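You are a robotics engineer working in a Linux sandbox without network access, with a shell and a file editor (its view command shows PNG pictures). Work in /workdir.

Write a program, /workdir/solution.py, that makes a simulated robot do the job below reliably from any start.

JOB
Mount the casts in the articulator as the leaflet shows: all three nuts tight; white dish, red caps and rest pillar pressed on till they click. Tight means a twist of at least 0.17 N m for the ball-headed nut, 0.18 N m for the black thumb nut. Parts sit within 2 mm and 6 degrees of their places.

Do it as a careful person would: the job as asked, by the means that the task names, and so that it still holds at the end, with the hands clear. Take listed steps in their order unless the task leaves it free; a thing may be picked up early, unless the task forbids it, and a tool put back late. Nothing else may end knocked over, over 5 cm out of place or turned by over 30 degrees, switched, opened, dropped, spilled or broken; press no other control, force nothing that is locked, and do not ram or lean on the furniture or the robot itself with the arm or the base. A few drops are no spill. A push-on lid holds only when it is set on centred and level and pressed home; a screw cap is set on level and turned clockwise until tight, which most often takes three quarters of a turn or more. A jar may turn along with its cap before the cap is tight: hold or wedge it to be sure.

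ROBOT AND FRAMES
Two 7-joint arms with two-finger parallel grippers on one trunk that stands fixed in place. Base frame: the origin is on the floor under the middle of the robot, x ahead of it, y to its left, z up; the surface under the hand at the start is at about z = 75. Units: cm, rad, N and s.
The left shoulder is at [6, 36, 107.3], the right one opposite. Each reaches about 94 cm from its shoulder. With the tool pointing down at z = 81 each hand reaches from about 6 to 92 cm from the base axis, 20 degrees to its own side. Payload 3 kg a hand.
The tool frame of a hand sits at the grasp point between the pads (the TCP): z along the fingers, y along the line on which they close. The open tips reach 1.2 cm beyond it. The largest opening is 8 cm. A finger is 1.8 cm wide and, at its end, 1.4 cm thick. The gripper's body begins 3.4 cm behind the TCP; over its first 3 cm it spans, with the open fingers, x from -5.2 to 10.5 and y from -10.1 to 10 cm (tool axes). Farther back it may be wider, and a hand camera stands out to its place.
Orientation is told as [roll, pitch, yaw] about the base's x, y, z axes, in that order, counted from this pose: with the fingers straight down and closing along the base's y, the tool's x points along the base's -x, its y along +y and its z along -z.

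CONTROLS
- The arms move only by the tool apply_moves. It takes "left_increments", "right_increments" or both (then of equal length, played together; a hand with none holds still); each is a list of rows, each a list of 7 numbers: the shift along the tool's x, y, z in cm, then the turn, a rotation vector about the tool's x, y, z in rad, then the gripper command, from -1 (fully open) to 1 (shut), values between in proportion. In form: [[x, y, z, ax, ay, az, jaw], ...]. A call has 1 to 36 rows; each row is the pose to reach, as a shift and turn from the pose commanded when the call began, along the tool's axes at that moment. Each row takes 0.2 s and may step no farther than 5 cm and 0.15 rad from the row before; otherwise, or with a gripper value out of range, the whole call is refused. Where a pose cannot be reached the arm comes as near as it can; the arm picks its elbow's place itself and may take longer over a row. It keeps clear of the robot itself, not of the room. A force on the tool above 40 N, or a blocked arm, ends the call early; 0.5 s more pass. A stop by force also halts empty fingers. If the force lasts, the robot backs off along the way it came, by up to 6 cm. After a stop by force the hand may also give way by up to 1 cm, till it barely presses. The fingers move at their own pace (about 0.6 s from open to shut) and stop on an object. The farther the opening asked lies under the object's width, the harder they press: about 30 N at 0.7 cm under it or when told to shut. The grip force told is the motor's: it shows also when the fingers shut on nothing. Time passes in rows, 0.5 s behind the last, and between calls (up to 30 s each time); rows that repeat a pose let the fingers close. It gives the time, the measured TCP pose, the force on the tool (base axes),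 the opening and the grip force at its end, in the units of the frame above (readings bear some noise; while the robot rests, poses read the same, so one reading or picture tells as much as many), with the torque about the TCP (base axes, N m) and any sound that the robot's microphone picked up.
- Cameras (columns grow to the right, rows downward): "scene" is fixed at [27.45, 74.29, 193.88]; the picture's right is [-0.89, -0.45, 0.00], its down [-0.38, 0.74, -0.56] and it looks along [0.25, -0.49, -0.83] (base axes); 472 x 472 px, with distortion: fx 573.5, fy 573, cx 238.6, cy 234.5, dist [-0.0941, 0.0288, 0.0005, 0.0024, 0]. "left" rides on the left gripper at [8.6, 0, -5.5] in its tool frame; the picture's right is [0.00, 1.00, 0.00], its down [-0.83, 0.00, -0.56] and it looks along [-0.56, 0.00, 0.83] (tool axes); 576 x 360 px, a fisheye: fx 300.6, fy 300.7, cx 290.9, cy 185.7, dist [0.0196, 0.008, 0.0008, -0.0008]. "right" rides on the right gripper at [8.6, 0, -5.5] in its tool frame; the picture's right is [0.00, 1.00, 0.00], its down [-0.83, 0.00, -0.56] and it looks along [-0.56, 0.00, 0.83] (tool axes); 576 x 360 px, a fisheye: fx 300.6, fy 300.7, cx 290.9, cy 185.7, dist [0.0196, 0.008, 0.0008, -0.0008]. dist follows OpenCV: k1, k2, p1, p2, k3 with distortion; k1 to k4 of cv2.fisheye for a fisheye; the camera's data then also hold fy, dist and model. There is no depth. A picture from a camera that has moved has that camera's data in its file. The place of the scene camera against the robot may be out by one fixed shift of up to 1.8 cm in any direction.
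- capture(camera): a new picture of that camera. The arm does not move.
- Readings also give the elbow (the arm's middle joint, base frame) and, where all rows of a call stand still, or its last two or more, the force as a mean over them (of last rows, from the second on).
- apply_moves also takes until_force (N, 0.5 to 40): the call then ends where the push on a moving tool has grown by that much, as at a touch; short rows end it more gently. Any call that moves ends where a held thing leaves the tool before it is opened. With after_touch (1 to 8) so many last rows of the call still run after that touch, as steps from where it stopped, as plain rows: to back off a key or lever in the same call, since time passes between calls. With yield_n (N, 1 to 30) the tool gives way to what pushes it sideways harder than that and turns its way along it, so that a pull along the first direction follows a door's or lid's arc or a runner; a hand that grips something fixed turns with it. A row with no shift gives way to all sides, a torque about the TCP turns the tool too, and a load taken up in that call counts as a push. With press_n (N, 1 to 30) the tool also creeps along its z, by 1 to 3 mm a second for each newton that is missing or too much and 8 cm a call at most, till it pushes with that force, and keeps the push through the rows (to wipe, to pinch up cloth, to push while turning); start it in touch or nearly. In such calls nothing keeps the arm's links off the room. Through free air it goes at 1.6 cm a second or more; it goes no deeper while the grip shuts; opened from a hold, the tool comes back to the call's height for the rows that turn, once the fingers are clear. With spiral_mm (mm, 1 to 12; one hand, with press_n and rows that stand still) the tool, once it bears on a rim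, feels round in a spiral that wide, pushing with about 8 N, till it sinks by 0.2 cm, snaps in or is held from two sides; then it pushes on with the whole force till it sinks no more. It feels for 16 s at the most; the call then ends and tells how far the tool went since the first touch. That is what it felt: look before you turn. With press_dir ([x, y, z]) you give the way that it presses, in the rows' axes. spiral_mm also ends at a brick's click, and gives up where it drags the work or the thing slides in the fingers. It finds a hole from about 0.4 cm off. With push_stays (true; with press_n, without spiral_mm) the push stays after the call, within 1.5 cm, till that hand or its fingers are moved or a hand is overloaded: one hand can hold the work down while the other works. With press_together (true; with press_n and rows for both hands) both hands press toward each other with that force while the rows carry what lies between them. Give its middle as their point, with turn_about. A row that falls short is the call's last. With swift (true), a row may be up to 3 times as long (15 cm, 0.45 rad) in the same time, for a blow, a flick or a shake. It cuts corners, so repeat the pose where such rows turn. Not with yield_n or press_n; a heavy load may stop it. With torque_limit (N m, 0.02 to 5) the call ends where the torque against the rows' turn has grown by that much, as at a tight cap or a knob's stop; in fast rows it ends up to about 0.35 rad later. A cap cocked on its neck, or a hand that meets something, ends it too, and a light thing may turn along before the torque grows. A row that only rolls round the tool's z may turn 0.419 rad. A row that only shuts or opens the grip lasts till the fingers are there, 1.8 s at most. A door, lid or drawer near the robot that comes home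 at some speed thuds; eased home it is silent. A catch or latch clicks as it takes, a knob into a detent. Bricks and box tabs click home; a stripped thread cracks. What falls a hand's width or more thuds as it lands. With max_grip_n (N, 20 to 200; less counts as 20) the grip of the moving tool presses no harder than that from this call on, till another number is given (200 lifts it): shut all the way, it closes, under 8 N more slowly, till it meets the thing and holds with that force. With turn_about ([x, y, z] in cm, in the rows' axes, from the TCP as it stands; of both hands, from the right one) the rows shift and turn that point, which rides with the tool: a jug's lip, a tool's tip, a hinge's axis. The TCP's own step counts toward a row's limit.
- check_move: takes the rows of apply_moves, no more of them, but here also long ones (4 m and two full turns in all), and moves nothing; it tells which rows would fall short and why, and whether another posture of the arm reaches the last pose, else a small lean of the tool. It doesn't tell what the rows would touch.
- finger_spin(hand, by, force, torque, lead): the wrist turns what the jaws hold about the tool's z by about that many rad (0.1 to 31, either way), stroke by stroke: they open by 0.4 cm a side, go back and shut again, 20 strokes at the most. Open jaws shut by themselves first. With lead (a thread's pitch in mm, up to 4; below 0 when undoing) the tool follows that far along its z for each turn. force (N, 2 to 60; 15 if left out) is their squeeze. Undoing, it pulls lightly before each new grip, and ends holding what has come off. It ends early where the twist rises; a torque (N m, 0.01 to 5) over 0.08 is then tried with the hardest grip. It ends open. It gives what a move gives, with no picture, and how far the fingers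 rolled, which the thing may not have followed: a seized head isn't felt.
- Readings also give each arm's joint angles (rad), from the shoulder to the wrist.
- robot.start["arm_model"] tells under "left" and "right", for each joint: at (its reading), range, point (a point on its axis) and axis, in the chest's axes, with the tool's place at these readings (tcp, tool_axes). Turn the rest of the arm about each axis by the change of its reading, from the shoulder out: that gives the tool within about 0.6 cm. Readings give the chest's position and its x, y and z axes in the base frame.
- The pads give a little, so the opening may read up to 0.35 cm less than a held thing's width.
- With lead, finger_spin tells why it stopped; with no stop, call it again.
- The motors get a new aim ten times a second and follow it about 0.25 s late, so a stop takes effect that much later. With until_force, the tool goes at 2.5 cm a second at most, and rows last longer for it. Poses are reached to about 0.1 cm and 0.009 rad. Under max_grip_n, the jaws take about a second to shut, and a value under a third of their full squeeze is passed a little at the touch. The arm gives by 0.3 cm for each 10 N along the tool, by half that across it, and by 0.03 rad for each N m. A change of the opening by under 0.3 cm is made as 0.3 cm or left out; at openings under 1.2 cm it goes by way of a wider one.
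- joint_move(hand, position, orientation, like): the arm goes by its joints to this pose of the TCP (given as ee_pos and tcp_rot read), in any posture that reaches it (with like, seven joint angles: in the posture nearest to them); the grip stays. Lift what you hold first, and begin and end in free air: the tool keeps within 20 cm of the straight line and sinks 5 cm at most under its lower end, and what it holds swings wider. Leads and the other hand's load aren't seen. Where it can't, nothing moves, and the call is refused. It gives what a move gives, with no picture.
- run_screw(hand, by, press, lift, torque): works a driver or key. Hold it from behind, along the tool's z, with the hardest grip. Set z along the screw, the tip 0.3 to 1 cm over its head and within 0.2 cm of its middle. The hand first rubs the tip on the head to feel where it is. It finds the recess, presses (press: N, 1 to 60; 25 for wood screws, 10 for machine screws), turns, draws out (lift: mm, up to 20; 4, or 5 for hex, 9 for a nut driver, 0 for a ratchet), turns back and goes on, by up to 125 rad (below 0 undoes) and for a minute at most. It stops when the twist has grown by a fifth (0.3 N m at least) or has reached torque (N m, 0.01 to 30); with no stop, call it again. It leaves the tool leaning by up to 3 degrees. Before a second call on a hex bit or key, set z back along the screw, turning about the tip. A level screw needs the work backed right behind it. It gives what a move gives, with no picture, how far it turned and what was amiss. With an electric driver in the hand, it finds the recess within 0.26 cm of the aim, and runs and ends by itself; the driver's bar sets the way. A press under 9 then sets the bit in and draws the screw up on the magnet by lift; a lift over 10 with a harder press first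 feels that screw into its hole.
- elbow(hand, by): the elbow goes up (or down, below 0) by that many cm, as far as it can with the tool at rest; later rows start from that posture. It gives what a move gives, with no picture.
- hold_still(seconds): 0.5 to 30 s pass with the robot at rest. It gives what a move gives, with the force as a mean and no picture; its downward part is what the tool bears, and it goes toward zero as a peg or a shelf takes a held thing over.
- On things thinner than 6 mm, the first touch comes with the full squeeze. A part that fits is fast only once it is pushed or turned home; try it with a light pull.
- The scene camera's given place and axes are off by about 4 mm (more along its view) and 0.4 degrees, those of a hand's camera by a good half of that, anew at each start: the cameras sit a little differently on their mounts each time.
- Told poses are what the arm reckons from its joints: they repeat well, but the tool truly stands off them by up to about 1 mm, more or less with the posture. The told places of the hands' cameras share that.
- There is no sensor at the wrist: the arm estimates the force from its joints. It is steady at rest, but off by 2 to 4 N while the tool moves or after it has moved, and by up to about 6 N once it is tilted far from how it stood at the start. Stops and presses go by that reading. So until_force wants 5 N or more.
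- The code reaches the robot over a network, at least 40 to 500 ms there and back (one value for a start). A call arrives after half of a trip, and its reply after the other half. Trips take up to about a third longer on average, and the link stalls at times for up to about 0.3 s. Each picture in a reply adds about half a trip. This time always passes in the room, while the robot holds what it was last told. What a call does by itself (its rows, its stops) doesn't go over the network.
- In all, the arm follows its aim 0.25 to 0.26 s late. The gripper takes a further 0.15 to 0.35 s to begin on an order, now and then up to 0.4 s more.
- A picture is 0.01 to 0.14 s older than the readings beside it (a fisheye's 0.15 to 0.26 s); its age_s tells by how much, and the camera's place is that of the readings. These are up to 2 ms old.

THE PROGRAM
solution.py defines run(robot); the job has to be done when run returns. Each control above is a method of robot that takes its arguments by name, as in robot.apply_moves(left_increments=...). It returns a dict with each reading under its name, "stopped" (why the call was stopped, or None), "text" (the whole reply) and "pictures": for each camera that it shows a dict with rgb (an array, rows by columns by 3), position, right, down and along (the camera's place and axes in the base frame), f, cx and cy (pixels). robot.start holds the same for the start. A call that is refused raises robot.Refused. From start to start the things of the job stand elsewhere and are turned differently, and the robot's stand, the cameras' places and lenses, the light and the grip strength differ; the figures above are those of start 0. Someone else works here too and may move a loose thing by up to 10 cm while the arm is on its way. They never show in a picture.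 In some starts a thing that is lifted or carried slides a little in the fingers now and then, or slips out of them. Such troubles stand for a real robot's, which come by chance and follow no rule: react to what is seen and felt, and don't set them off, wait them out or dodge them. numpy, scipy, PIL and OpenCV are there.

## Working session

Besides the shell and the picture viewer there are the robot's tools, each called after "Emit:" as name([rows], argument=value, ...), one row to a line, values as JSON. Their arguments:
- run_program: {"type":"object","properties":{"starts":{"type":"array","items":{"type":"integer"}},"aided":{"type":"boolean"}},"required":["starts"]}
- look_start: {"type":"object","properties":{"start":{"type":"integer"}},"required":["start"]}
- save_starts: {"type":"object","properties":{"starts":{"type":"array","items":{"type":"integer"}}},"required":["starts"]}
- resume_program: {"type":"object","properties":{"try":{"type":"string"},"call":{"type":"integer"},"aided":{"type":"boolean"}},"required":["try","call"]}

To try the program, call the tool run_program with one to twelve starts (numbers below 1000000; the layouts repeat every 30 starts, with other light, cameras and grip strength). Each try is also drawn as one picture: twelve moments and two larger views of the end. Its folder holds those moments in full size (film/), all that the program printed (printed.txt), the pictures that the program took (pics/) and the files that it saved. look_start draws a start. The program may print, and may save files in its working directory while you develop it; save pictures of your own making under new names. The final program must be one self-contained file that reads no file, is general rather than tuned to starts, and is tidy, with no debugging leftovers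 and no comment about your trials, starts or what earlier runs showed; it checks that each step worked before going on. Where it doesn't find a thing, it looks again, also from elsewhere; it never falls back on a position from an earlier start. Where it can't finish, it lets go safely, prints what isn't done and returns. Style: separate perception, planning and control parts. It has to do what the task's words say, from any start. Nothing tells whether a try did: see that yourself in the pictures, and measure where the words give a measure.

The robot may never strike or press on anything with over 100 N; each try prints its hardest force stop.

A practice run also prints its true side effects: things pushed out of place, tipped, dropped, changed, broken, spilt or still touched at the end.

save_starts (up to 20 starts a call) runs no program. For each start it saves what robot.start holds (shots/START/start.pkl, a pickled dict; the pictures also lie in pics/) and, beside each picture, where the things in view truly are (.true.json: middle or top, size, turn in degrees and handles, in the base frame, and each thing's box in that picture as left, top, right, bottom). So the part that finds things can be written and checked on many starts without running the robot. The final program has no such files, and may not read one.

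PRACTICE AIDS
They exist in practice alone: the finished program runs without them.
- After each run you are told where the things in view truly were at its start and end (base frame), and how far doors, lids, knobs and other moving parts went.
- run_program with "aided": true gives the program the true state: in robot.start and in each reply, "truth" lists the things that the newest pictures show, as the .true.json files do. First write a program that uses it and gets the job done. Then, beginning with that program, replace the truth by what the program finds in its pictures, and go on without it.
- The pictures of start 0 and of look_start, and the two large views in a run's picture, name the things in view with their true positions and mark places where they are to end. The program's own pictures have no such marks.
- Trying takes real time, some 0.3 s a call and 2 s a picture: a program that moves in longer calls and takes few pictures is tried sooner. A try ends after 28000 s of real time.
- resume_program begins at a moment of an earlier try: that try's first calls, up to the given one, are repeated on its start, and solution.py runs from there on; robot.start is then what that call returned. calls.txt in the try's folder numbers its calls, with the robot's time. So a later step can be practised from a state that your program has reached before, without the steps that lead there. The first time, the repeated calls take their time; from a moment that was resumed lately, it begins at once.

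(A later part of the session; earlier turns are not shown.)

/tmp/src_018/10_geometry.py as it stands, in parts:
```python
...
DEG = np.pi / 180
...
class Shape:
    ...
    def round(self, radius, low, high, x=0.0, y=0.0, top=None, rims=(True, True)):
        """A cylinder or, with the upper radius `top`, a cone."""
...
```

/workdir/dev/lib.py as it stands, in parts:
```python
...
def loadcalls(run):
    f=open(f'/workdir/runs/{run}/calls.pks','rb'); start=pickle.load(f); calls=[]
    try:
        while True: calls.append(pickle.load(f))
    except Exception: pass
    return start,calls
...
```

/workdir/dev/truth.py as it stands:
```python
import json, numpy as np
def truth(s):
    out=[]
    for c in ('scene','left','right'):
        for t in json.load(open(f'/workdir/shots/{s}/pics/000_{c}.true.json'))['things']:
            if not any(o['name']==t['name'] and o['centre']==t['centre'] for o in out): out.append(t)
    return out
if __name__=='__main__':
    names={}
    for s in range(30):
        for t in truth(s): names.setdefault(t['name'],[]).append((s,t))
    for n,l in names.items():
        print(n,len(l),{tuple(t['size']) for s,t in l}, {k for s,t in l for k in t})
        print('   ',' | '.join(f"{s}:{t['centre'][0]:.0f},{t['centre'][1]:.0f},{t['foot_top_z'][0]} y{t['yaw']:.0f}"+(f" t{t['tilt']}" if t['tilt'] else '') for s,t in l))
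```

```bash
cd /workdir; cat dev/hooks.py; cat dev/lib.py; cat dev/sm.py; cat dev/lg.sh; ls runs runs/025* | head -60
```

```text
# ---- development hooks: logging and checkpoints
import os, functools
KINDS = {k.name: k for k in [LOWER] + [s.kind for s in LEAFLET]}
TRUE = {'ball-headed nut':NUT,'black thumb nut':THUMB_NUT,'blue mounted cast':BLUE_CAST,'blue mounting plate':BLUE_PLATE,'cross brace':BRACE,'incisal pin':PIN,'lower articulator frame':LOWER,'orange mounting plate':ORANGE_PLATE,'red joint cap':CAP,'red wax bite':WAX,'square post':POST,'upper articulator frame':UPPER,'white incisal dish':DISH,'yellow mounted cast':YELLOW_CAST}
JOB = PRESS = None
def ps(p): return f'[{p[0,3]:.2f} {p[1,3]:.2f} {p[2,3]:.2f} y{yaw_of(p)/DEG:.1f} t{tilt_of(p)/DEG:.1f}]'
def dp(a, b): return f'{np.round(a[:3,3]-b[:3,3],2).tolist()} {np.round(turn_of(a[:3,:3]@b[:3,:3].T)/DEG,1).tolist()}'
def after(owner, name):
    def deco(note):
        old = owner[name] if isinstance(owner, dict) else getattr(owner, name)
        @functools.wraps(old)
        def new(*a, **k):
            t = time.time(); r = old(*a, **k); note(r, time.time() - t, *a, **k); return r
        owner.__setitem__(name, new) if isinstance(owner, dict) else setattr(owner, name, new)
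    return deco
def truth_near(kind, point, r=3):
    for _, _, reply in JOB.arms[0].robot.calls[::-1]:
        if reply.get('truth'):
            return [(t['centre'], t['yaw'], t['tilt']) for t in reply['truth'] if TRUE.get(t['name'], PILLAR) is kind and np.linalg.norm(np.subtract(t['centre'], point)) < r]
    return ''
def held():
    h = JOB.handler
    return ps(inverse(h.scene.frame.pose) @ h.load.pose) if h and h.load else ''
G = globals()
@after(G, 'find_scene')
def _(r, t, pictures): log('scene', f'{t:.0f}s', r and (round(r.desk.front), round(r.desk.right)), r and ' | '.join(f'{p.kind.name[:8]} {p.rating:.2f} {p.middle[0]:.0f},{p.middle[1]:.0f}' + (f' t{tilt_of(p.pose)/DEG:.0f}' if tilt_of(p.pose) > .1 else '') for p in r.others()))
@after(G, 'choose_site')
def _(r, t, arms, scene): log('site', f'{t:.0f}s', ps(scene.frame.pose), '->', ps(r))
@after(G, 'part_in_the_way')
def _(r, t, arms, scene): log('in the way', f'{t:.0f}s', r and r.kind.name)
@after(Finder, 'find')
def _(r, t, self, kind, expected=None, thorough=False):
    if JOB and JOB.scene: log('  find', kind.name, f'{t:.1f}s', r and f'{r.rating:.2f} {ps(r.pose)} mid {r.middle.round(2).tolist()}', r and expected is not None and np.linalg.norm(r.middle - apply(expected, kind.shape.middle)), r and truth_near(kind, r.middle))
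def _plan(r, t, self, *a, **k):
    if r is None: return log('  plan none', f'{t:.1f}s')
    a, b = self.part.pose @ r.grasp, r.target @ r.grasp
    log('  plan', f'{t:.1f}s', r.arm.name, 'direct' if r.settled is None else f'stop {ps(r.target)}->{ps(r.settled)}', 'open', float(r.opening), 'at', r.grasp[:3, 3], 'lean', np.arccos(-a[2, 2]) / DEG, np.arccos(-b[2, 2]) / DEG, 'yaw', yaw_of(a[:3, :3] @ DOWN.T) / DEG, yaw_of(b[:3, :3] @ DOWN.T) / DEG)
after(Planner, 'direct')(_plan); after(Planner, 'stopover')(_plan)
@after(G, 'shove_for')
def _(r, t, *a): log('  shove', f'{t:.1f}s', r and (r.arm.name, ps(r.start), ps(r.end)))
@after(Lookout, 'recheck')
def _(r, t, self, arm, part, pictures): log('  recheck', part.rating, part.middle, ps(part.pose))
@after(Handler, 'pick')
def _(r, t, self, part, move, pictures): log('  picked', move.arm.opening, move.arm._reading('finger_force'), 'hold-plan', dp(self.load.hold, inverse(move.grasp)))
@after(G, 'fit_held')
def _(r, t, kind, hold, picture):
    new = inverse(picture.tool) @ r.pose; m = pose_at(kind.shape.middle); log('  held', f'{r.score:.2f} g{r.growth*100:.1f}', dp(new @ m, hold @ m), truth_near(kind, (r.pose @ m)[:3, 3]), (r.pose @ m)[:3, 3])
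@after(G, 'fit_articulator')
def _(r, t, scene, pictures, guess):
    if guess is scene.frame.pose: log('  frame', f'{r.score:.2f} seen {r.seen:.2f}', dp(r.pose, guess), ps(r.pose))
@after(G, 'fit_seat')
def _(r, t, scene, seat, pictures): log('  seat', f'{r.score:.2f} n{r.count}', ps(inverse(scene.frame.pose) @ r.pose))
@after(G, 'fit_mounted')
def _(r, t, scene, step, place, pictures):
    kind = step.kind; tr = truth_near(kind, apply(scene.frame.pose @ r.pose, kind.shape.middle)); log('  mounted', f'{r.score:.2f} n{r.count} g{r.growth*100:.1f}', ps(r.pose), 'meant', ps(place), [(apply(inverse(scene.frame.pose), c).round(2).tolist(), y, ti) for c, y, ti in tr])
@after(Arm, 'hover')
def _(r, t, self, goal): log('  hover', dp(self.pose, goal), self._reading('force'))
@after(Arm, 'lower')
def _(r, t, self, goal, **k): log('  lower', r, dp(self.pose, goal), held(), self._reading('force'))
@after(Arm, 'press')
def _(r, t, self, force, poses=None, **k): log('  press', force, list(k), r, held(), f'{self.pose[2,3]:.2f}', self._reading('force'), self._reading('moment'), [l for l in self.reply['text'].split('\n') if not l.startswith(('left', 'right', 'chest', 't:', 'truth', 'stopped'))])
@after(Arm, 'call')
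def _(r, t, self, control, **k):
    if control != 'apply_moves': log('  ' + control, r['stopped'], r.get('fingers rolled'), ps(inverse(JOB.scene.frame.pose) @ self.pose @ pose_at([0, 0, 0], DOWN)) if JOB.scene else '', self.opening, self._reading('force'))
    elif r['stopped'] and not {'until_force', 'press_n'} & set(k): log('  STOP', r['stopped'], ps(self.pose))
    if r.get('heard'): log('  HEARD', r['heard'])
    global PRESS
    p = r.get('hardest press of base, trunk or arm so far')
    if p and p != PRESS: PRESS = p; log('  ARMPRESS', p, self.name, ps(self.pose), self._reading('elbow'))
@after(Lookout, 'calibrate')
def _(r, t, self, arm): log('calibrated', arm.name, arm.camera.mount_error[:3, 3], turn_of(arm.camera.mount_error) / DEG)
_free = Job.free_hands
def free_hands(self):
    e = __import__('sys').exc_info()[1]; log('!! SETBACK' if e else 'end', repr(e)); _free(self)
Job.free_hands = free_hands
def freeze(job):
    pp = lambda L: [(p.kind.name, p.pose, p.rating) for p in L]; s = job.scene; d = s.desk
    return dict(start={**job.arms[0].robot.start}, cams=[(a.camera.mount_error, a.camera.table_tone, a.jaw, a.parked) for a in job.arms], desk=(d.front, d.right, d.left, d.mats, d.leaflet, d.rough), frame=s.frame.pose, loose=pp(s.loose), mounted=pp(s.mounted), holders=s.holders, count=Recorder.count)
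def thaw(S):
    pp = lambda L: [Part(KINDS[n], p, r) for n, p, r in L]
    return Scene(Desk(*S['desk']), Part(LOWER, S['frame'], .5), pp(S['loose']), pp(S['mounted']), S['holders'], S['frame'])
OPT = dict(l.split(None, 1) for l in OPTIONS.splitlines() if l.strip())
_carry = Handler.carry
DROPS = eval(OPT.get('drop', '{}'))
def carry(self, tool):
    name, arm = self.load.part.kind.name, self.load.move.arm
    if DROPS.get(name) and DROPS[name].pop(0):
        rng = np.random.default_rng(int(abs(arm.pose[0, 3]) * 1000)); share = rng.uniform(0.2, 0.65)
        mid = shifted(arm.pose, share * (tool - arm.pose)[:3, 3] * [1, 1, 0] + UP); obs = obstacles_of(self.scene, self.load.part)
        while not obs.admit(mid, arm.opening, 1.0, self.load.body): mid = shifted(mid, UP)
        arm.travel(mid, obs, self.load.body)
        if self.load.part.kind.slender: arm.go([mid @ pose_at([0, 0, 0], about_y(-0.3))], rest=1)
        arm.set_jaws(self.load.move.width + 1.5); arm.set_jaws(0); log('  INJECTED drop', name, ps(mid))
    _carry(self, tool)
Handler.carry = carry
def work(self):
    global JOB; JOB = self
    if 'resume' in OPT:
        S = RESUMED; Recorder.count = S['count']; self.scene = self.lookout.scene = thaw(S); self.handler = Handler(self.lookout); self.fastener = Fastener(self.scene)
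        for a, c in zip(self.arms, S['cams']): a.call('hold_still', seconds=.5); a.camera.mount_error, a.camera.table_tone, a.jaw, a.parked = c
    else:
        self.persist(self.start); self.persist(self.set_up)
    exec(OPT.get('exec', ''), globals())
    while len(self.scene.mounted) < int(OPT.get('stop', 17)):
        n = len(self.scene.mounted); pickle.dump(freeze(self), open(f'state{n}.pkl', 'wb')); log(f'== {n}', LEAFLET[n].kind.name, 't', self.arms[0].robot.now)
        if str(n) in OPT.get('skip', '').split() or (n == 12 and DROPS.get('fakepin')): self.scene.mounted.append(Part(LEAFLET[n].kind, pose_at(LEAFLET[n].place))); continue
        self.persist(self.mount, LEAFLET[n])
    pickle.dump(freeze(self), open(f'state{len(self.scene.mounted)}.pkl', 'wb')); log('== 17 plumb t', self.arms[0].robot.now)
    if DROPS.get('fakepin'): self.scene.loose.clear()
    if len(self.scene.mounted) == 17: self.persist(self.plumb_pin)
    log('== finished', 't', self.arms[0].robot.now)
Job.work = work
_run = run
def run(robot):
    global RESUMED
    RESUMED = pickle.load(open(OPT['resume'], 'rb')) if 'resume' in OPT else None
    DROPS.update(eval(OPT.get('dropmap', '{}')).get(tuple(robot.start['left_ee_pos']), {})); log('drops', DROPS)
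    _run(Recorder(robot, RESUMED and RESUMED['start']))
"""loads the source parts into one namespace for offline work"""
import glob, pickle, sys
for _f in sorted(glob.glob('/workdir/src/*.py')): exec(compile(open(_f).read(), _f, 'exec'), globals())
def gam(im, g=0.7): return np.clip(255 * (np.clip(im, 0, 255) / 255.) ** g, 0, 255).astype(np.uint8)
def oldpics(run, err=None):
    out = []; cams = {n: Camera(np.eye(4) if err is None else err[n]) for n in ('left', 'right')}
    for p in pickle.load(open(f'/workdir/runs/{run}/log.pkl', 'rb')):
        q = Picture(p, pose_at(p['tcp'], p['R']), p['width'], cams[p['hand']]); q.tag, q.hand, q.truth = p['tag'], p['hand'], p['truth']; out.append(q)
    return out
def overlay(pic, items, n=400, half=None, blockers=(), centre=None, mask=False):
    """crop around the first item with the models' edge points; items: [(shape, pose)]"""
    if centre is None: centre = apply(items[0][1], items[0][0].middle)
    half = half or items[0][0].radius * 1.15
    c = pic.project(centre); h = half * 300 / np.linalg.norm(centre - pic.eye); s = n / (2 * h)
    M = np.array([[s, 0, n / 2 - s * c[0]], [0, s, n / 2 - s * c[1]]])
    src = pic.rgb * (0.7 + 0.3 * pic.clear[..., None]) if mask else pic.rgb
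    im = np.ascontiguousarray(gam(cv2.warpAffine(src, M, (n, n), flags=cv2.INTER_CUBIC))[..., ::-1])
    for k, (shape, pose) in enumerate(items):
        e = EdgeSearch(shape, pose, pic, 3, list(blockers) + items[:k] + items[k + 1:])
        if not e.count: continue
        q = e.match(pose, 1.8)[2]
        for uv, w in zip(e.pixels * s + M[:, 2], q):
            cv2.circle(im, tuple(int(v) for v in np.round(uv * 8)), 9, (0, 255, 0) if w > 0.35 else (255, 0, 255), -1, cv2.LINE_AA, 3)
    return np.ascontiguousarray(im[::-1, ::-1])
def label(im, text): cv2.putText(im, str(text), (3, 14), 0, .45, (0, 0, 0), 3); cv2.putText(im, str(text), (3, 14), 0, .45, (0, 255, 255), 1); return im
def sheet(ims, cols, path='/workdir/view/a.png'):
    ims = list(ims)
    while len(ims) % cols: ims.append(np.zeros_like(ims[0]))
    cv2.imwrite(path, np.vstack([np.hstack(ims[i:i + cols]) for i in range(0, len(ims), cols)]))
def plane_view(pic, pose, z, half, res, step=1):
    import cam
    n = int(2 * half / res); X, Y = np.meshgrid((np.arange(n) + .5) * res - half, half - (np.arange(n) + .5) * res)
    im = pic.sample(pic.rgb, pic.project(apply(pose, np.stack([X, Y, 0 * X + z], -1))))
    return cam.grid(np.ascontiguousarray(gam(im)[..., ::-1]), -half, -half, res, step, True)
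def side_view(pic, pose, half, res, zc):
    import cam
    d = apply(inverse(pose), pic.eye); ex = unit(np.cross(UP, d * [1, 1, 0]))
    n = int(2 * half / res); X, Y = np.meshgrid((np.arange(n) + .5) * res - half, zc + half - (np.arange(n) + .5) * res)
    im = pic.sample(pic.rgb, pic.project(apply(pose, X[..., None] * ex + Y[..., None] * UP)))
    return cam.grid(np.ascontiguousarray(gam(im)[..., ::-1]), -half, -zc - half, res, .5, True)
def refine_dims(build, dims, sets, free=None, rounds=7, verbose=True, sig=0.15):
    """sets: list of dict(pose, pics, prior[, blockers]); refines dims and poses together"""
    free = list(dims) if free is None else free; d0 = dict(dims); dims = dict(dims); anchors = [s['pose'].copy() for s in sets]
    for it in range(rounds):
        spread = [4, 3, 2, 1.5, 1.2, 1, 1, 1, 1, 1][it]; shape = build(**dims); alts = [build(**{**dims, k: dims[k] + 1e-4}) for k in free]
        n = len(free); N = np.zeros((n + 6 * len(sets),) * 2); b = np.zeros(len(N)); N[:n, :n] = np.eye(n) / sig ** 2; b[:n] = -np.array([dims[k] - d0[k] for k in free]) / sig ** 2; sc = []
        for j, s in enumerate(sets):
            pose = s['pose']; pivot = apply(pose, shape.middle); sl = slice(n + 6 * j, n + 6 * j + 6); N[sl, sl] += s['prior']
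            b[sl] -= s['prior'] @ np.concatenate([pose[:3, 3] - anchors[j][:3, 3], turn_of(pose[:3, :3] @ anchors[j][:3, :3].T)])
            for pic in s['pics']:
                e = EdgeSearch(shape, pose, pic, 6, s.get('blockers', ()), limit=5000)
                if not e.count: continue
                P, miss, q = e.match(pose, spread); eye = apply(inverse(pose), pic.eye); J = np.zeros((e.count, len(N))); base = shape.edges_from(eye)[0]
                for k, a in enumerate(alts):
                    pts = a.edges_from(eye)[0]
                    if len(pts) == len(base): J[:, k] = (((pts - base)[e.index] / 1e-4) @ pose[:3, :3].T * e.gradient).sum(1)
                J[:, sl] = np.hstack([e.gradient, np.cross(P - pivot, e.gradient)]); W = J * (q / (0.6 * spread) ** 2)[:, None]; N += W.T @ J; b += W.T @ miss; sc.append(q.mean())
        x = np.linalg.solve(N, b)
        for k, v in zip(free, x): dims[k] += v
        for j, s in enumerate(sets):
            st = x[n + 6 * j:n + 6 * j + 6]; s['pose'] = shifted(turned_about(s['pose'], turn(st[3:]), apply(s['pose'], shape.middle)), st[:3])
    if verbose: print(build.__name__, {k: round(float(v), 3) for k, v in dims.items()}, np.round(np.mean(sc), 2))
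    return dims
def reply_pose(r, n): return pose_at(r[n + '_ee_pos'], Rotation.from_euler('xyz', r[n + '_tcp_rot']).as_matrix() @ DOWN)
def runpics(run, err=None):
    start, calls = pickle.load(open(f'/workdir/runs/{run}/calls.pkl', 'rb')); out = []; last = start; cams = {n: Camera(np.eye(4) if err is None else err[n]) for n in ('left', 'right')}
    for k, (name, kw, r) in enumerate(calls):
        if 'left_ee_pos' in r: last = r
        if name == 'capture' and kw['camera'] != 'scene':
            n = kw['camera']; q = Picture(r['pictures'][n], reply_pose(last, n), last[n + '_gripper_width'], cams[n]); q.hand, q.truth, q.call = n, r.get('truth'), k + 1; out.append(q)
    return start, out
def alltruth(pics):
    out = []
    for p in pics:
        for t in p.truth or []:
            if not any(o['name'] == t['name'] and np.linalg.norm(np.subtract(o['centre'], t['centre'])) < 1 for o in out): out.append(t)
    return out
NAMES={'ball-headed nut':NUT,'black thumb nut':THUMB_NUT,'blue mounted cast':BLUE_CAST,'blue mounting plate':BLUE_PLATE,'cross brace':BRACE,'incisal pin':PIN,'lower articulator frame':LOWER,'orange mounting plate':ORANGE_PLATE,'red joint cap':CAP,'red wax bite':WAX,'square post':POST,'upper articulator frame':UPPER,'white incisal dish':DISH,'yellow mounted cast':YELLOW_CAST}
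def tkind(t): return NAMES.get(t['name'],PILLAR)
def tpose(t):
    k=tkind(t); R=about_z(t['yaw']*DEG); m=k.shape.middle*[0,1,0] if k is not WAX else np.zeros(3)
    return pose_at(np.array([*t['centre'][:2],t['foot_top_z'][0]])-R@m,R)
def shotpics(s):
    import truth
    st=pickle.load(open(f'/workdir/shots/{s}/start.pkl','rb')); out=[]
    for n in('left','right'):
        p=Picture(st['pictures'][n],reply_pose(st,n),8.0,Camera()); p.hand=n; out.append(p)
    return st,out,truth.truth(s)
def showcalls(run,a,b):
    st,calls=pickle.load(open(f'/workdir/runs/{run}/calls.pkl','rb'))
    for k in range(a-1,min(b,len(calls))):
        name,kw,r=calls[k]
        if name=='capture': print(k+1,'capture',kw['camera']); continue
        n='left' if 'left_increments' in kw or kw.get('hand')=='left' else 'right'; rows=kw.get(n+'_increments')
        print(k+1,n[0],len(rows) if rows else name,np.round(rows[-1],2).tolist() if rows else '',{a:(np.round(b,2).tolist() if not isinstance(b,str) else b) for a,b in kw.items() if 'incr' not in a},'->',r[n+'_ee_pos'],r[n+'_tcp_rot'],r[n+'_force'],r[n+'_gripper_width'],(r['stopped'] or '')[:60])
def loadcalls(run):
    f=open(f'/workdir/runs/{run}/calls.pks','rb'); start=pickle.load(f); calls=[]
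    try:
        while True: calls.append(pickle.load(f))
    except Exception: pass
    return start,calls
class FakeRobot:
    def __init__(s,start): s.start=start
def ps(p): return f'[{p[0,3]:.2f} {p[1,3]:.2f} {p[2,3]:.2f} y{yaw_of(p)/DEG:.1f} t{tilt_of(p)/DEG:.1f}]'
KINDS={k.name:k for k in [LOWER]+[s.kind for s in LEAFLET]}
def freeze_scene(s):
    pp=lambda L:[(p.kind.name,p.pose,p.rating) for p in L]; d=s.desk
    return dict(desk=(d.front,d.right,d.left,d.mats,d.leaflet,d.rough),frame=s.frame.pose,loose=pp(s.loose),mounted=pp(s.mounted),holders=s.holders)
def thaw(S):
    pp=lambda L:[Part(KINDS[n],p,r) for n,p,r in L]
    return Scene(Desk(*S['desk']),Part(LOWER,S['frame'],.5),pp(S['loose']),pp(S['mounted']),S['holders'],S['frame'])
def calllist(run,a,b,joints=False):
    st,calls=loadcalls(run)
    for k,name,kw,r in calls:
        if not a<=k<=b or name=='capture': continue
        n='left' if 'left_increments' in kw or kw.get('hand')=='left' else 'right'; rows=kw.get(n+'_increments')
        print(k,n[0],len(rows) if rows else name,f"t{r['t']:.0f}",np.round(r[n+'_ee_pos'],1).tolist(),np.round(np.array(r[n+'_tcp_rot'])/DEG).astype(int).tolist(),*([np.round(r[n+'_joint angles'],1).tolist(),np.round(r[n+'_elbow']).astype(int).tolist()] if joints else [r[n+'_force'],r[n+'_gripper_width']]),(r['stopped'] or '')[11:60])
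def jointsel(run,n):
    st,calls=loadcalls(run); return [(k,r) for k,name,kw,r in calls if n+'_increments' in kw or kw.get('hand')==n]
def pics(run,calibrated=True):
    """{call number: Picture} of a recorded run, with the cameras as last saved"""
    st,calls=loadcalls(run); cams={n:Camera() for n in('left','right')}; out={}; last=st
    S=sorted(glob.glob(f'/workdir/runs/{run}/state*.pkl'))
    if S and calibrated:
        for n,c in zip(cams,pickle.load(open(S[0],'rb'))['cams']): cams[n].mount_error,cams[n].table_tone=c[:2]
    for k,name,kw,r in calls:
        if 'left_ee_pos' in r: last=r
        if name=='capture':
            n=kw['camera']; q=Picture(r['pictures'][n],reply_pose(last,n),last[n+'_gripper_width'],cams[n]); q.hand,q.truth,q.call=n,r.get('truth'),k; out[k]=q
    return out
def state(run,n): return thaw(pickle.load(open(f'/workdir/runs/{run}/state{n}.pkl','rb')))
def crop(pic,centre,half,n=300): return overlay(pic,[],n,half,centre=np.array(centre,float))
def inspections(run):
    """(kind, pose, [pictures]) for every recheck in a run's log, refitted"""
    import re
    P=pics(run); out=[]; kind=None
    for l in open(f'/workdir/runs/{run}/log.txt'):
        m=re.match(r'\[(\d+) \d+s\] +find (.*?) [\d.]+s ([\d.]+) \[(\S+) (\S+) (\S+) y(\S+) t(\S+)\] mid (\[.*?\])',l)
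        if m: kind=KINDS[m[2]]; last=m
        m=re.match(r'\[(\d+) \d+s\] +recheck ([\d.]+) (\[.*?\]) \[(\S+) (\S+) (\S+) y(\S+) t(\S+)\]',l) or re.match(r'\[(\d+) \d+s\] !! SETBACK.*has moved',l)
        if m:
            k=int(m[1]); g=[float(v) for v in (m.groups()[3:] if m.lastindex>1 else last.groups()[3:8])]
            if g[4]<4: out.append((kind,pose_at(g[:3],about_z(g[3]*DEG)),[P[j] for j in sorted(P) if j<=k][-3:]))
    return out
"""compact summary of runs: sm.py run..."""
import sys, re, glob
for run in [r for a in sys.argv[1:] for r in sorted(glob.glob(f'/workdir/runs/{a}*'))]:
    try: L = open(run + '/log.txt').read().splitlines()
    except OSError: print(run, 'no log'); continue
    out = []
    for l in L:
        m = re.match(r'\[(\d+) (\d+)s\] +(.*)', l)
        if not m: continue
        k, t, s = m.groups()
        if s.startswith('=='): out.append(f"|{s.split()[1]}@{k}")
        elif s.startswith('!!'): out.append(f"\n  !!{k} {s[11:].replace('Setback(', '').replace('the ', '')[:110]}\n")
        elif s.startswith('end') and 'None' not in s: out.append(f'\n  {s[:200]}')
        elif s.startswith('STOP'): out.append(f'STOP{k}({s[5:60]})')
        elif s.startswith('ARMPRESS'): out.append(f'\n  {k} {s}\n')
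        elif s.startswith('finger_spin'):
            m = re.match(r'finger_spin (.*?) ([\d.]+|None) \[', s); out.append(('T' if 'torque' in m[1] else 's' if m[1] == 'None' else f'<{m[1][:30]}>') + m[2][:4])
        elif s.startswith('joint_move'): out.append('J')
        elif s.startswith('HEARD'): out.append(s[6:])
        elif s.startswith('plan') and ' stop ' in s: out.append('stop') if out[-1] != 'stop' else 0
        elif s.startswith('plan none'): pass
        elif s.startswith('press') and 'spiral' in s: out.append('spiral')
        elif s.startswith('press') and not s.startswith(('press 7', 'press 20')): out.append('p' + s.split()[1])
        elif s.startswith('in the way') and 'None' not in s: out.append('way:' + s.split(None, 4)[4])
        elif s.startswith('scene'):
            low = [p.strip() for p in s.split(')', 1)[-1].split('|') if re.search(r' 0\.[012]\d ', p)]; out.append(f'scene{low}')
        elif s.startswith('find') and (re.search(r's 0\.[012]\d ', s) or 'None' in s[:40]): out.append(f"lowfind{k}:{re.search(r's (0.[0-9]+|None)', s)[1]}")
    print(run.split('/')[-1], L[-1].split(']')[0], ' '.join(out).replace('J J', 'JJ').replace('J J', 'JJ'))
#!/bin/bash
# lg.sh run from to [grep -E pattern to drop]
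awk -v a=$2 -v b=$3 '{n=substr($1,2)+0; if(n>=a&&n<=b) print}' runs/$1/log.txt | grep -Ev "${4:-^$}" | sed -E "s/^\[([0-9]+) [0-9]+s\] +/\1 /; s/; the commanded pose is now the measured one//; s/'hardest press[^']*',? ?//; s/'stops so far[^']*',? ?//; s/, /,/g; s/\.0([],) ])/\1/g; s/stopped in row/row/; s/ \((left|right) hand\)//" | cut -c1-${W:-170}
runs:
002_start1
004_start1
005_start1
006_start12
006_start3
007_start1
008_start30
008_start31
008_start32
008_start33
008_start34
008_start35
009_start22
010_start22
011_start22
012_start1
012_start22
012_start24
012_start26
013_start24
014_start22
015_start22
016_start22
017_start1
017_start22
017_start24
017_start35
018_start42
018_start45
018_start60
018_start65
019_start2
019_start4
019_start6
019_start7
020_start10
020_start11
020_start13
020_start14
020_start16
020_start17
020_start8
020_start9
021_start13
021_start6
021_start7
021_start8
022_start103
022_start111
022_start97
022_start98
023_start103
023_start110
023_start93
023_start96
025_start101
025_start105
025_start108
025_start109
```

```bash
cd /workdir; export OMP_NUM_THREADS=1 OPENBLAS_NUM_THREADS=1; : > dev/options.txt; python3 dev/sm.py 025_start101 025_start92; cat dev/synth.py dev/t10.py; cd dev; python3 - <<'E'
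from lib import *
for run in ('025_start101','025_start92'):
    st,calls=loadcalls(run)
    for k,name,kw,r in calls:
        if 'other arm' in r.get('text',''):
            print(run,k,[l for l in r['text'].split('\n') if 'other arm' in l][0][:200], r['left_ee_pos'],np.round(np.array(r['left_tcp_rot'])/DEG),r['left_elbow'],r['right_ee_pos'],r['right_elbow'],r['right_joint angles'])
E
```

```text
025_start101 [266 883s scene['rest pil 0.00 0,0'] scene[] way:red cap stop |0@81 snap |1@105 STOP118(stopped in row 4 (left hand): the held thing left the t) 
  !!118 'left arm stopped on its way (stopped in row 4 (left hand): held thing left tool; commanded pose is now measur
 stop |2@146 |3@167 |4@188 JJ STOP203(stopped in row 11 (left hand): the held thing left the ) 
  !!203 'left arm stopped on its way (stopped in row 11 (left hand): held thing left tool; commanded pose is now measu
 stop JJJJ 
  !!235 'left arm stopped on its way (it fell short)')
 J 
  !!241 'left arm stopped on its way (it fell short)')
 
  !!246 'left arm stopped on its way (it fell short)')
 
  !!251 'left arm stopped on its way (it fell short)')
 
  !!256 'left arm stopped on its way (it fell short)')
 
  !!261 'left arm stopped on its way (it fell short)')
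 
  !!266 'left arm stopped on its way (it fell short)')

025_start92 [722 3210s scene['rest pil 0.00 0,0'] scene[] way:rest pillar stop |0@98 snap |1@121 |2@143 |3@164 |4@185 s12.5 s12.5 T9.44 |5@218 s12.5 s12.5 T9.01 |6@252 |7@274 |8@295 |9@316 
  !!328 'fingers did not close right on blue cast')
 
  !!340 'fingers did not close right on blue cast')
 stop 
  !!352 'fingers did not close right on blue cast')
 stop |10@388 JJJ |11@413 |12@435 |13@456 s12.5 s12.5 T9.36 T0.65 |14@508 snap p27 |15@532 snap |16@555 stop J 
  !!565 'left arm stopped on its way (it fell short)')
 stop 
  !!572 'left arm stopped on its way (it fell short)')
 stop JJ stop JJ 
  !!600 'left arm stopped on its way (it fell short)')
 stop 
  !!607 'left arm stopped on its way (it fell short)')
 stop JJ stop JJ 
  !!635 'left arm stopped on its way (it fell short)')
 stop JJ stop J 
  !!648 'left arm stopped on its way (it fell short)')
 stop JJ stop J 
  681 ARMPRESS 45 N left [50.60 -14.50 79.89 y-115.7 t142.4] [36.92, 31.91, 117.09]
 p27 snap p30 |17@708 |finished@722
from lib import *
import truth,time
def synth(s):
    T=truth.truth(s); st=pickle.load(open(f'/workdir/shots/{s}/start.pkl','rb')); arms=[Arm(FakeRobot(st),h) for h in('left','right')]
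    yc=tpose([t for t in T if t['name'].startswith('yellow')][0]); pin=np.array([t for t in T if t['name']=='incisal pin'][0]['centre'])
    L=apply(yc,at_height(rectangle(14.1,16.1,.1,-2.75),0))[:,:2]; R=rectangle(15.9,13.95,pin[0]-12.2,pin[1]+9.5); front=yc[0,3]-23.3; right=pin[1]-24.2
    desk=Desk(front,right,right+122.7,[L,R],pose_at([front+44.5,right+60,75]),np.array([[500.,500.]]))
    parts=[]
    for t in T:
        if t['name'] not in NAMES and 'pillar' not in t['name']: continue
        k=tkind(t); c=np.array(t['centre'])
        if t['tilt']>45:
            rest=min(k.rests,key=lambda r:abs(tilt_of(r)-t['tilt']*DEG)); pose=pose_at([*c[:2],desk.level(c)],about_z(t['yaw']*DEG))@rest
        else:
            pose=tpose(t); pose[2,3]=max(pose[2,3],desk.level(apply(pose,k.shape.corners)).max())
        parts.append(Part(k,pose,.6))
    frame=[p for p in parts if p.kind is LOWER][0]; parts.remove(frame)

    return arms,Scene(desk,frame,parts,[],[p.pose for p in parts if p.in_holder],frame.pose)
def whole(arms,scene):
    from t10 import chain
    out=[]; scene.site=choose_site(arms,scene)
    for _ in range(6):
        part=part_in_the_way(arms,scene)
        if not part: break
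        m=Planner(arms,scene,part).stopover(); out.append('aside '+part.kind.name+('' if m else ' NONE'))
        if not m: break
        part.pose=steadied(part.kind,m.settled)
    if scene.site is not scene.frame.pose:
        m=Planner(arms,scene,scene.frame).direct(scene.site); out.append('frame'+('' if m else ' NONE')); scene.frame.pose=scene.site
    for step in LEAFLET:
        cand=[p for p in scene.loose if p.kind is step.kind]
        if not cand: continue
        part=min(cand,key=lambda p:np.linalg.norm(p.middle-scene.frame.middle)); at=part.middle[:2].round().astype(int).tolist(); c=chain(arms,scene,part,step)
        if '|' in c or 'NO' in c: out.append(f'{step.kind.name[:9]} {at}: {c}')
        scene.loose.remove(part); scene.mounted.append(Part(step.kind,pose_at(step.place)))
    return out
from lib import *
import time
def chain(arms,scene,part,step):
    out=[]; t0=time.time()
    stops=0
    for _ in range(7):
        m=Planner(arms,scene,part).toward(scene.frame.pose@scene.place_of(step),step.twist>0,stops)
        if not m:
            b=part_that_blocks(arms,scene,part,lambda p:p.toward(scene.frame.pose@scene.place_of(step),step.twist>0,stops))
            if b:
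                m=Planner(arms,scene,b).stopover(); out.append(f'clear {b.kind.name} {m and m.settled[:2,3].round()}')
                if not m: break
                b.pose=m.settled; continue
            s=shove_for(arms,scene,part)
            if not s: out.append('NONE'); break
            d=(s.end-s.start)[:3,3]; out.append(f'shove {s.arm.name[0]} {d[:2].round()} lean {np.arccos(-s.start[2,2])/DEG:.0f}'); part.pose=shifted(part.pose,d-.6*unit(d)); continue
        a,b=part.pose@m.grasp,m.target@m.grasp
        out.append(f"{m.arm.name[0]} {np.arccos(-a[2,2])/DEG*np.sign(a[2,0]):.0f}/{np.arccos(-b[2,2])/DEG*np.sign(b[2,0]):.0f} z{m.grasp[2,3]:.1f}"+('' if m.settled is None else f' t{tilt_of(m.settled)/DEG:.0f}@{m.target[0,3]:.0f},{m.target[1,3]:.0f}')+(' NOVIEW' if len(viewpoints(m.arm,scene,part,a))<2 else ''))
        if m.settled is None: break
        part.pose=steadied(part.kind,m.settled); stops+=1
    return ' | '.join(out)+f' {time.time()-t0:.0f}s'
if __name__=='__main__':
    rng=np.random.default_rng(1)
    for run,n,kind in(('018_start45',2,POST),('018_start42',1,POST),('018_start42',12,PIN),('018_start60',12,PIN)):
        st,_=loadcalls(run); arms=[Arm(FakeRobot(st),h) for h in('left','right')]
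        for trial in range(6):
            scene=state(run,n); part=[p for p in scene.loose if p.kind is kind][0]; obs=obstacles_of(scene,part); home=part.middle
            while True:
                place=home+rng.uniform(.1,1)*(scene.frame.middle-home)+rng.normal(0,4,3); yaw=rng.uniform(0,6.3)
                if run=='018_start45' and trial==0: place,yaw=np.array([71.05,-7.1,0]),210*DEG
                part.pose=steadied(kind,pose_at([*place[:2],scene.desk.level(place)],about_z(yaw))@kind.rests[1])
                if obs.admit_part(kind.shape,shifted(part.pose,.1*UP),0.0) or (run=='018_start45' and trial==0): break
            print(run,kind.name,place[:2].round(),round(yaw/DEG),'d%.0f'%np.linalg.norm((place-scene.frame.middle)[:2]),chain(arms,scene,part,LEAFLET[n]))
025_start101 233 left hand out of reach, approached as far as the arm can: row 21 (row 21: the arm would meet the other arm; short by 0.5 cm and 0.087 rad) [46.91, -16.91, 83.53] [ -0.  32. -60.] [29.5, 13.79, 112.19] [47.03, -36.04, 103.98] [7.31, -45.8, 138.4] [0.977, -0.393, -0.918, 2.363, -0.283, 1.29, 0.25]
025_start101 234 left hand out of reach, approached as far as the arm can: row 1 (row 1: the arm would meet the other arm; short by 0.3 cm and 0.14 rad) [46.9, -16.92, 83.54] [ -0.  32. -60.] [29.5, 13.79, 112.19] [47.02, -36.05, 103.98] [7.31, -45.8, 138.4] [0.977, -0.393, -0.918, 2.363, -0.283, 1.29, 0.25]
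025_start101 235 left hand out of reach, approached as far as the arm can: row 1 (row 1: the arm would meet the other arm; short by 0.1 cm and 0.122 rad) [46.9, -16.92, 83.54] [ -0.  32. -60.] [29.5, 13.79, 112.19] [47.02, -36.05, 103.98] [7.31, -45.8, 138.4] [0.977, -0.393, -0.918, 2.363, -0.283, 1.29, 0.25]
025_start101 239 left hand out of reach, approached as far as the arm can: row 2 (row 2: the arm would meet the other arm; short by 0.1 cm and 0.105 rad) [46.9, -16.92, 83.56] [ -0.  32. -60.] [28.21, 12.81, 113.3] [47.03, -36.04, 103.98] [7.31, -45.8, 138.4] [0.979, -0.393, -0.918, 2.363, -0.283, 1.29, 0.25]
025_start101 240 left hand out of reach, approached as far as the arm can: row 1 (row 1: the arm would meet the other arm; short by 0.2 cm and 0.14 rad) [46.9, -16.92, 83.56] [ -0.  32. -60.] [28.21, 12.81, 113.3] [47.03, -36.04, 103.98] [7.31, -45.8, 138.4] [0.979, -0.393, -0.918, 2.363, -0.283, 1.29, 0.25]
025_start101 241 left hand out of reach, approached as far as the arm can: row 1 (row 1: the arm would meet the other arm; short by 0.2 cm and 0.14 rad) [46.9, -16.92, 83.56] [ -0.  32. -60.] [28.21, 12.81, 113.3] [47.03, -36.04, 103.98] [7.31, -45.8, 138.4] [0.979, -0.393, -0.918, 2.363, -0.283, 1.29, 0.25]
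025_start101 244 left hand out of reach, approached as far as the arm can: row 1 (row 1: the arm would meet the other arm; short by 0.1 cm and 0.105 rad) [46.9, -16.92, 83.56] [ -0.  32. -60.] [28.21, 12.81, 113.3] [47.03, -36.04, 103.98] [7.31, -45.8, 138.4] [0.979, -0.393, -0.918, 2.363, -0.283, 1.29, 0.25]
025_start101 245 left hand out of reach, approached as far as the arm can: row 1 (row 1: the arm would meet the other arm; short by 0.2 cm and 0.14 rad) [46.9, -16.92, 83.56] [ -0.  32. -60.] [28.21, 12.81, 113.3] [47.03, -36.04, 103.98] [7.31, -45.8, 138.4] [0.979, -0.393, -0.918, 2.363, -0.283, 1.29, 0.25]
025_start101 246 left hand out of reach, approached as far as the arm can: row 1 (row 1: the arm would meet the other arm; short by 0.2 cm and 0.14 rad) [46.9, -16.92, 83.56] [ -0.  32. -60.] [28.21, 12.81, 113.3] [47.03, -36.04, 103.98] [7.31, -45.8, 138.4] [0.979, -0.393, -0.918, 2.363, -0.283, 1.29, 0.25]
025_start101 249 left hand out of reach, approached as far as the arm can: row 1 (row 1: the arm would meet the other arm; short by 0.1 cm and 0.105 rad) [46.9, -16.92, 83.56] [ -0.  32. -60.] [28.21, 12.81, 113.3] [47.03, -36.04, 103.98] [7.31, -45.8, 138.4] [0.979, -0.393, -0.918, 2.363, -0.283, 1.29, 0.25]
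025_start101 250 left hand out of reach, approached as far as the arm can: row 1 (row 1: the arm would meet the other arm; short by 0.2 cm and 0.14 rad) [46.9, -16.92, 83.56] [ -0.  32. -60.] [28.21, 12.81, 113.3] [47.03, -36.04, 103.98] [7.31, -45.8, 138.4] [0.979, -0.393, -0.918, 2.363, -0.283, 1.29, 0.25]
025_start101 251 left hand out of reach, approached as far as the arm can: row 1 (row 1: the arm would meet the other arm; short by 0.2 cm and 0.14 rad) [46.9, -16.92, 83.56] [ -0.  32. -60.] [28.21, 12.81, 113.3] [47.03, -36.04, 103.98] [7.31, -45.8, 138.4] [0.979, -0.393, -0.918, 2.363, -0.283, 1.29, 0.25]
025_start101 254 left hand out of reach, approached as far as the arm can: row 1 (row 1: the arm would meet the other arm; short by 0.1 cm and 0.105 rad) [46.9, -16.92, 83.56] [ -0.  32. -60.] [28.21, 12.81, 113.3] [47.03, -36.04, 103.98] [7.31, -45.8, 138.4] [0.979, -0.393, -0.918, 2.363, -0.283, 1.29, 0.25]
025_start101 255 left hand out of reach, approached as far as the arm can: row 1 (row 1: the arm would meet the other arm; short by 0.2 cm and 0.14 rad) [46.9, -16.92, 83.56] [ -0.  32. -60.] [28.21, 12.81, 113.3] [47.03, -36.04, 103.98] [7.31, -45.8, 138.4] [0.979, -0.393, -0.918, 2.363, -0.283, 1.29, 0.25]
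025_start101 256 left hand out of reach, approached as far as the arm can: row 1 (row 1: the arm would meet the other arm; short by 0.2 cm and 0.14 rad) [46.9, -16.92, 83.56] [ -0.  32. -60.] [28.21, 12.81, 113.3] [47.03, -36.04, 103.98] [7.31, -45.8, 138.4] [0.979, -0.393, -0.918, 2.363, -0.283, 1.29, 0.25]
025_start101 259 left hand out of reach, approached as far as the arm can: row 1 (row 1: the arm would meet the other arm; short by 0.1 cm and 0.105 rad) [46.9, -16.92, 83.56] [ -0.  32. -60.] [28.21, 12.81, 113.3] [47.03, -36.04, 103.98] [7.31, -45.8, 138.4] [0.979, -0.393, -0.918, 2.363, -0.283, 1.29, 0.25]
025_start101 260 left hand out of reach, approached as far as the arm can: row 1 (row 1: the arm would meet the other arm; short by 0.2 cm and 0.14 rad) [46.9, -16.92, 83.56] [ -0.  32. -60.] [28.21, 12.81, 113.3] [47.03, -36.04, 103.98] [7.31, -45.8, 138.4] [0.979, -0.393, -0.918, 2.363, -0.283, 1.29, 0.25]
025_start101 261 left hand out of reach, approached as far as the arm can: row 1 (row 1: the arm would meet the other arm; short by 0.2 cm and 0.14 rad) [46.9, -16.92, 83.56] [ -0.  32. -60.] [28.21, 12.81, 113.3] [47.03, -36.04, 103.98] [7.31, -45.8, 138.4] [0.979, -0.393, -0.918, 2.363, -0.283, 1.29, 0.25]
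025_start101 264 left hand out of reach, approached as far as the arm can: row 1 (row 1: the arm would meet the other arm; short by 0.1 cm and 0.105 rad) [46.9, -16.92, 83.56] [ -0.  32. -60.] [28.21, 12.81, 113.3] [47.03, -36.04, 103.98] [7.31, -45.8, 138.4] [0.979, -0.393, -0.918, 2.363, -0.283, 1.29, 0.25]
025_start101 265 left hand out of reach, approached as far as the arm can: row 1 (row 1: the arm would meet the other arm; short by 0.2 cm and 0.14 rad) [46.9, -16.92, 83.56] [ -0.  32. -60.] [28.21, 12.81, 113.3] [47.03, -36.04, 103.98] [7.31, -45.8, 138.4] [0.979, -0.393, -0.918, 2.363, -0.283, 1.29, 0.25]
025_start101 266 left hand out of reach, approached as far as the arm can: row 1 (row 1: the arm would meet the other arm; short by 0.2 cm and 0.14 rad) [46.9, -16.92, 83.56] [ -0.  32. -60.] [28.21, 12.81, 113.3] [47.03, -36.04, 103.98] [7.31, -45.8, 138.4] [0.979, -0.393, -0.918, 2.363, -0.283, 1.29, 0.25]
025_start92 70 left hand out of reach, approached as far as the arm can: row 5 (row 5: the arm would meet the other arm; short by 0.6 cm and 0.017 rad) [52.22, -13.4, 85.4] [  -0.   30. -131.] [23.71, 15.1, 125.2] [47.06, -36.02, 104.0] [6.8, -38.2, 139.89] [0.3, -0.243, -0.288, 2.372, -0.066, 1.25, 0.056]
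025_start92 563 left hand out of reach, approached as far as the arm can: row 2 (row 2: the arm would meet the other arm; short by 0.3 cm and 0.07 rad) [49.5, -19.78, 82.83] [   0.    5. -123.] [29.61, 18.29, 121.4] [47.0, -36.04, 103.85] [6.81, -37.01, 139.91] [0.131, -0.234, -0.129, 2.374, -0.023, 1.246, 0.019]
025_start92 564 left hand out of reach, approached as far as the arm can: row 1 (row 1: the arm would meet the other arm; short by 0.5 cm and 0.14 rad) [49.49, -19.78, 82.83] [   0.    5. -123.] [29.61, 18.29, 121.4] [47.0, -36.03, 103.85] [6.81, -37.01, 139.91] [0.131, -0.234, -0.129, 2.374, -0.023, 1.246, 0.019]
025_start92 565 left hand out of reach, approached as far as the arm can: row 1 (row 1: the arm would meet the other arm; short by 0.5 cm and 0.14 rad) [49.49, -19.78, 82.83] [   0.    5. -123.] [29.61, 18.29, 121.4] [47.0, -36.03, 103.85] [6.81, -37.01, 139.91] [0.131, -0.234, -0.129, 2.374, -0.023, 1.246, 0.019]
025_start92 570 left hand out of reach, approached as far as the arm can: row 3 (row 3: the arm would meet the other arm; short by 0.3 cm and 0.087 rad) [49.54, -20.27, 82.8] [   0.    4. -123.] [29.72, 18.19, 120.99] [46.99, -36.04, 103.85] [6.81, -37.01, 139.91] [0.131, -0.234, -0.129, 2.375, -0.023, 1.246, 0.019]
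025_start92 571 left hand out of reach, approached as far as the arm can: row 1 (row 1: the arm would meet the other arm; short by 0.4 cm and 0.122 rad) [49.54, -20.27, 82.81] [   0.    4. -123.] [29.72, 18.19, 120.99] [46.99, -36.04, 103.85] [6.81, -37.01, 139.91] [0.131, -0.234, -0.129, 2.375, -0.023, 1.246, 0.019]
025_start92 572 left hand out of reach, approached as far as the arm can: row 1 (row 1: the arm would meet the other arm; short by 0.4 cm and 0.122 rad) [49.54, -20.27, 82.8] [   0.    4. -123.] [29.72, 18.19, 120.99] [46.99, -36.04, 103.85] [6.81, -37.01, 139.91] [0.131, -0.234, -0.129, 2.375, -0.023, 1.246, 0.019]
025_start92 598 left hand out of reach, approached as far as the arm can: row 2 (row 2: the arm would meet the other arm; short by 0.3 cm and 0.087 rad) [49.35, -19.8, 82.73] [   0.    5. -123.] [29.59, 18.4, 121.29] [46.98, -36.06, 103.84] [6.81, -37.01, 139.91] [0.131, -0.234, -0.129, 2.375, -0.024, 1.246, 0.019]
025_start92 599 left hand out of reach, approached as far as the arm can: row 1 (row 1: the arm would meet the other arm; short by 0.5 cm and 0.14 rad) [49.34, -19.81, 82.73] [   0.    5. -123.] [29.61, 18.4, 121.4] [47.0, -36.03, 103.85] [6.81, -37.01, 139.91] [0.131, -0.234, -0.127, 2.374, -0.023, 1.246, 0.019]
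025_start92 600 left hand out of reach, approached as far as the arm can: row 1 (row 1: the arm would meet the other arm; short by 0.5 cm and 0.14 rad) [49.34, -19.81, 82.73] [   0.    5. -123.] [29.58, 18.41, 121.31] [47.0, -36.03, 103.85] [6.81, -37.01, 139.91] [0.131, -0.234, -0.127, 2.374, -0.023, 1.246, 0.019]
025_start92 605 left hand out of reach, approached as far as the arm can: row 3 (row 3: the arm would meet the other arm; short by 0.3 cm and 0.07 rad) [49.24, -19.67, 82.79] [   0.    5. -123.] [29.31, 18.2, 121.7] [47.0, -36.03, 103.85] [6.81, -37.01, 139.91] [0.131, -0.234, -0.127, 2.374, -0.023, 1.246, 0.019]
025_start92 606 left hand out of reach, approached as far as the arm can: row 1 (row 1: the arm would meet the other arm; short by 0.5 cm and 0.14 rad) [49.25, -19.67, 82.79] [   0.    5. -123.] [29.31, 18.2, 121.7] [47.0, -36.02, 103.85] [6.81, -37.01, 139.91] [0.131, -0.234, -0.127, 2.374, -0.023, 1.246, 0.019]
025_start92 607 left hand out of reach, approached as far as the arm can: row 1 (row 1: the arm would meet the other arm; short by 0.5 cm and 0.14 rad) [49.24, -19.67, 82.79] [   0.    5. -123.] [29.31, 18.2, 121.7] [47.0, -36.02, 103.85] [6.81, -37.01, 139.91] [0.131, -0.234, -0.127, 2.374, -0.023, 1.246, 0.019]
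025_start92 633 left hand out of reach, approached as far as the arm can: row 4 (row 4: the arm would meet the other arm; short by 0.4 cm and 0.122 rad) [49.24, -18.23, 82.3] [   0.   11. -127.] [28.81, 18.0, 122.21] [46.99, -36.05, 103.85] [6.81, -37.01, 139.91] [0.131, -0.234, -0.127, 2.375, -0.023, 1.246, 0.019]
025_start92 634 left hand out of reach, approached as far as the arm can: row 1 (row 1: the arm would meet the other arm; short by 0.4 cm and 0.122 rad) [49.22, -18.24, 82.32] [   0.   10. -127.] [28.81, 18.0, 122.21] [46.99, -36.04, 103.85] [6.81, -37.01, 139.91] [0.131, -0.234, -0.127, 2.375, -0.023, 1.246, 0.019]
025_start92 635 left hand out of reach, approached as far as the arm can: row 1 (row 1: the arm would meet the other arm; short by 0.4 cm and 0.122 rad) [49.22, -18.24, 82.32] [   0.   10. -127.] [28.81, 18.0, 122.21] [46.99, -36.04, 103.85] [6.81, -37.01, 139.91] [0.131, -0.234, -0.127, 2.375, -0.023, 1.246, 0.019]
025_start92 636 left hand out of reach, approached as far as the arm can: row 1 (row 1: the arm would meet the other arm; short by 0.1 cm and 0.105 rad) [49.23, -18.23, 82.35] [   0.   10. -126.] [28.81, 18.0, 122.21] [47.0, -36.04, 103.85] [6.81, -37.01, 139.91] [0.131, -0.234, -0.127, 2.375, -0.023, 1.246, 0.019]
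025_start92 646 left hand out of reach, approached as far as the arm can: row 4 (row 4: the arm would meet the other arm; short by 0.4 cm and 0.122 rad) [49.23, -18.26, 82.32] [   0.   11. -127.] [28.79, 17.91, 122.2] [46.99, -36.04, 103.85] [6.81, -37.01, 139.91] [0.131, -0.234, -0.127, 2.375, -0.023, 1.246, 0.019]
025_start92 647 left hand out of reach, approached as far as the arm can: row 1 (row 1: the arm would meet the other arm; short by 0.4 cm and 0.122 rad) [49.22, -18.27, 82.31] [   0.   11. -127.] [28.8, 17.88, 122.09] [47.0, -36.03, 103.85] [6.81, -37.01, 139.91] [0.131, -0.234, -0.127, 2.375, -0.023, 1.246, 0.019]
025_start92 648 left hand out of reach, approached as far as the arm can: row 1 (row 1: the arm would meet the other arm; short by 0.4 cm and 0.122 rad) [49.22, -18.27, 82.32] [   0.   11. -127.] [28.8, 17.88, 122.09] [47.0, -36.03, 103.85] [6.81, -37.01, 139.91] [0.131, -0.234, -0.127, 2.375, -0.023, 1.246, 0.019]
```

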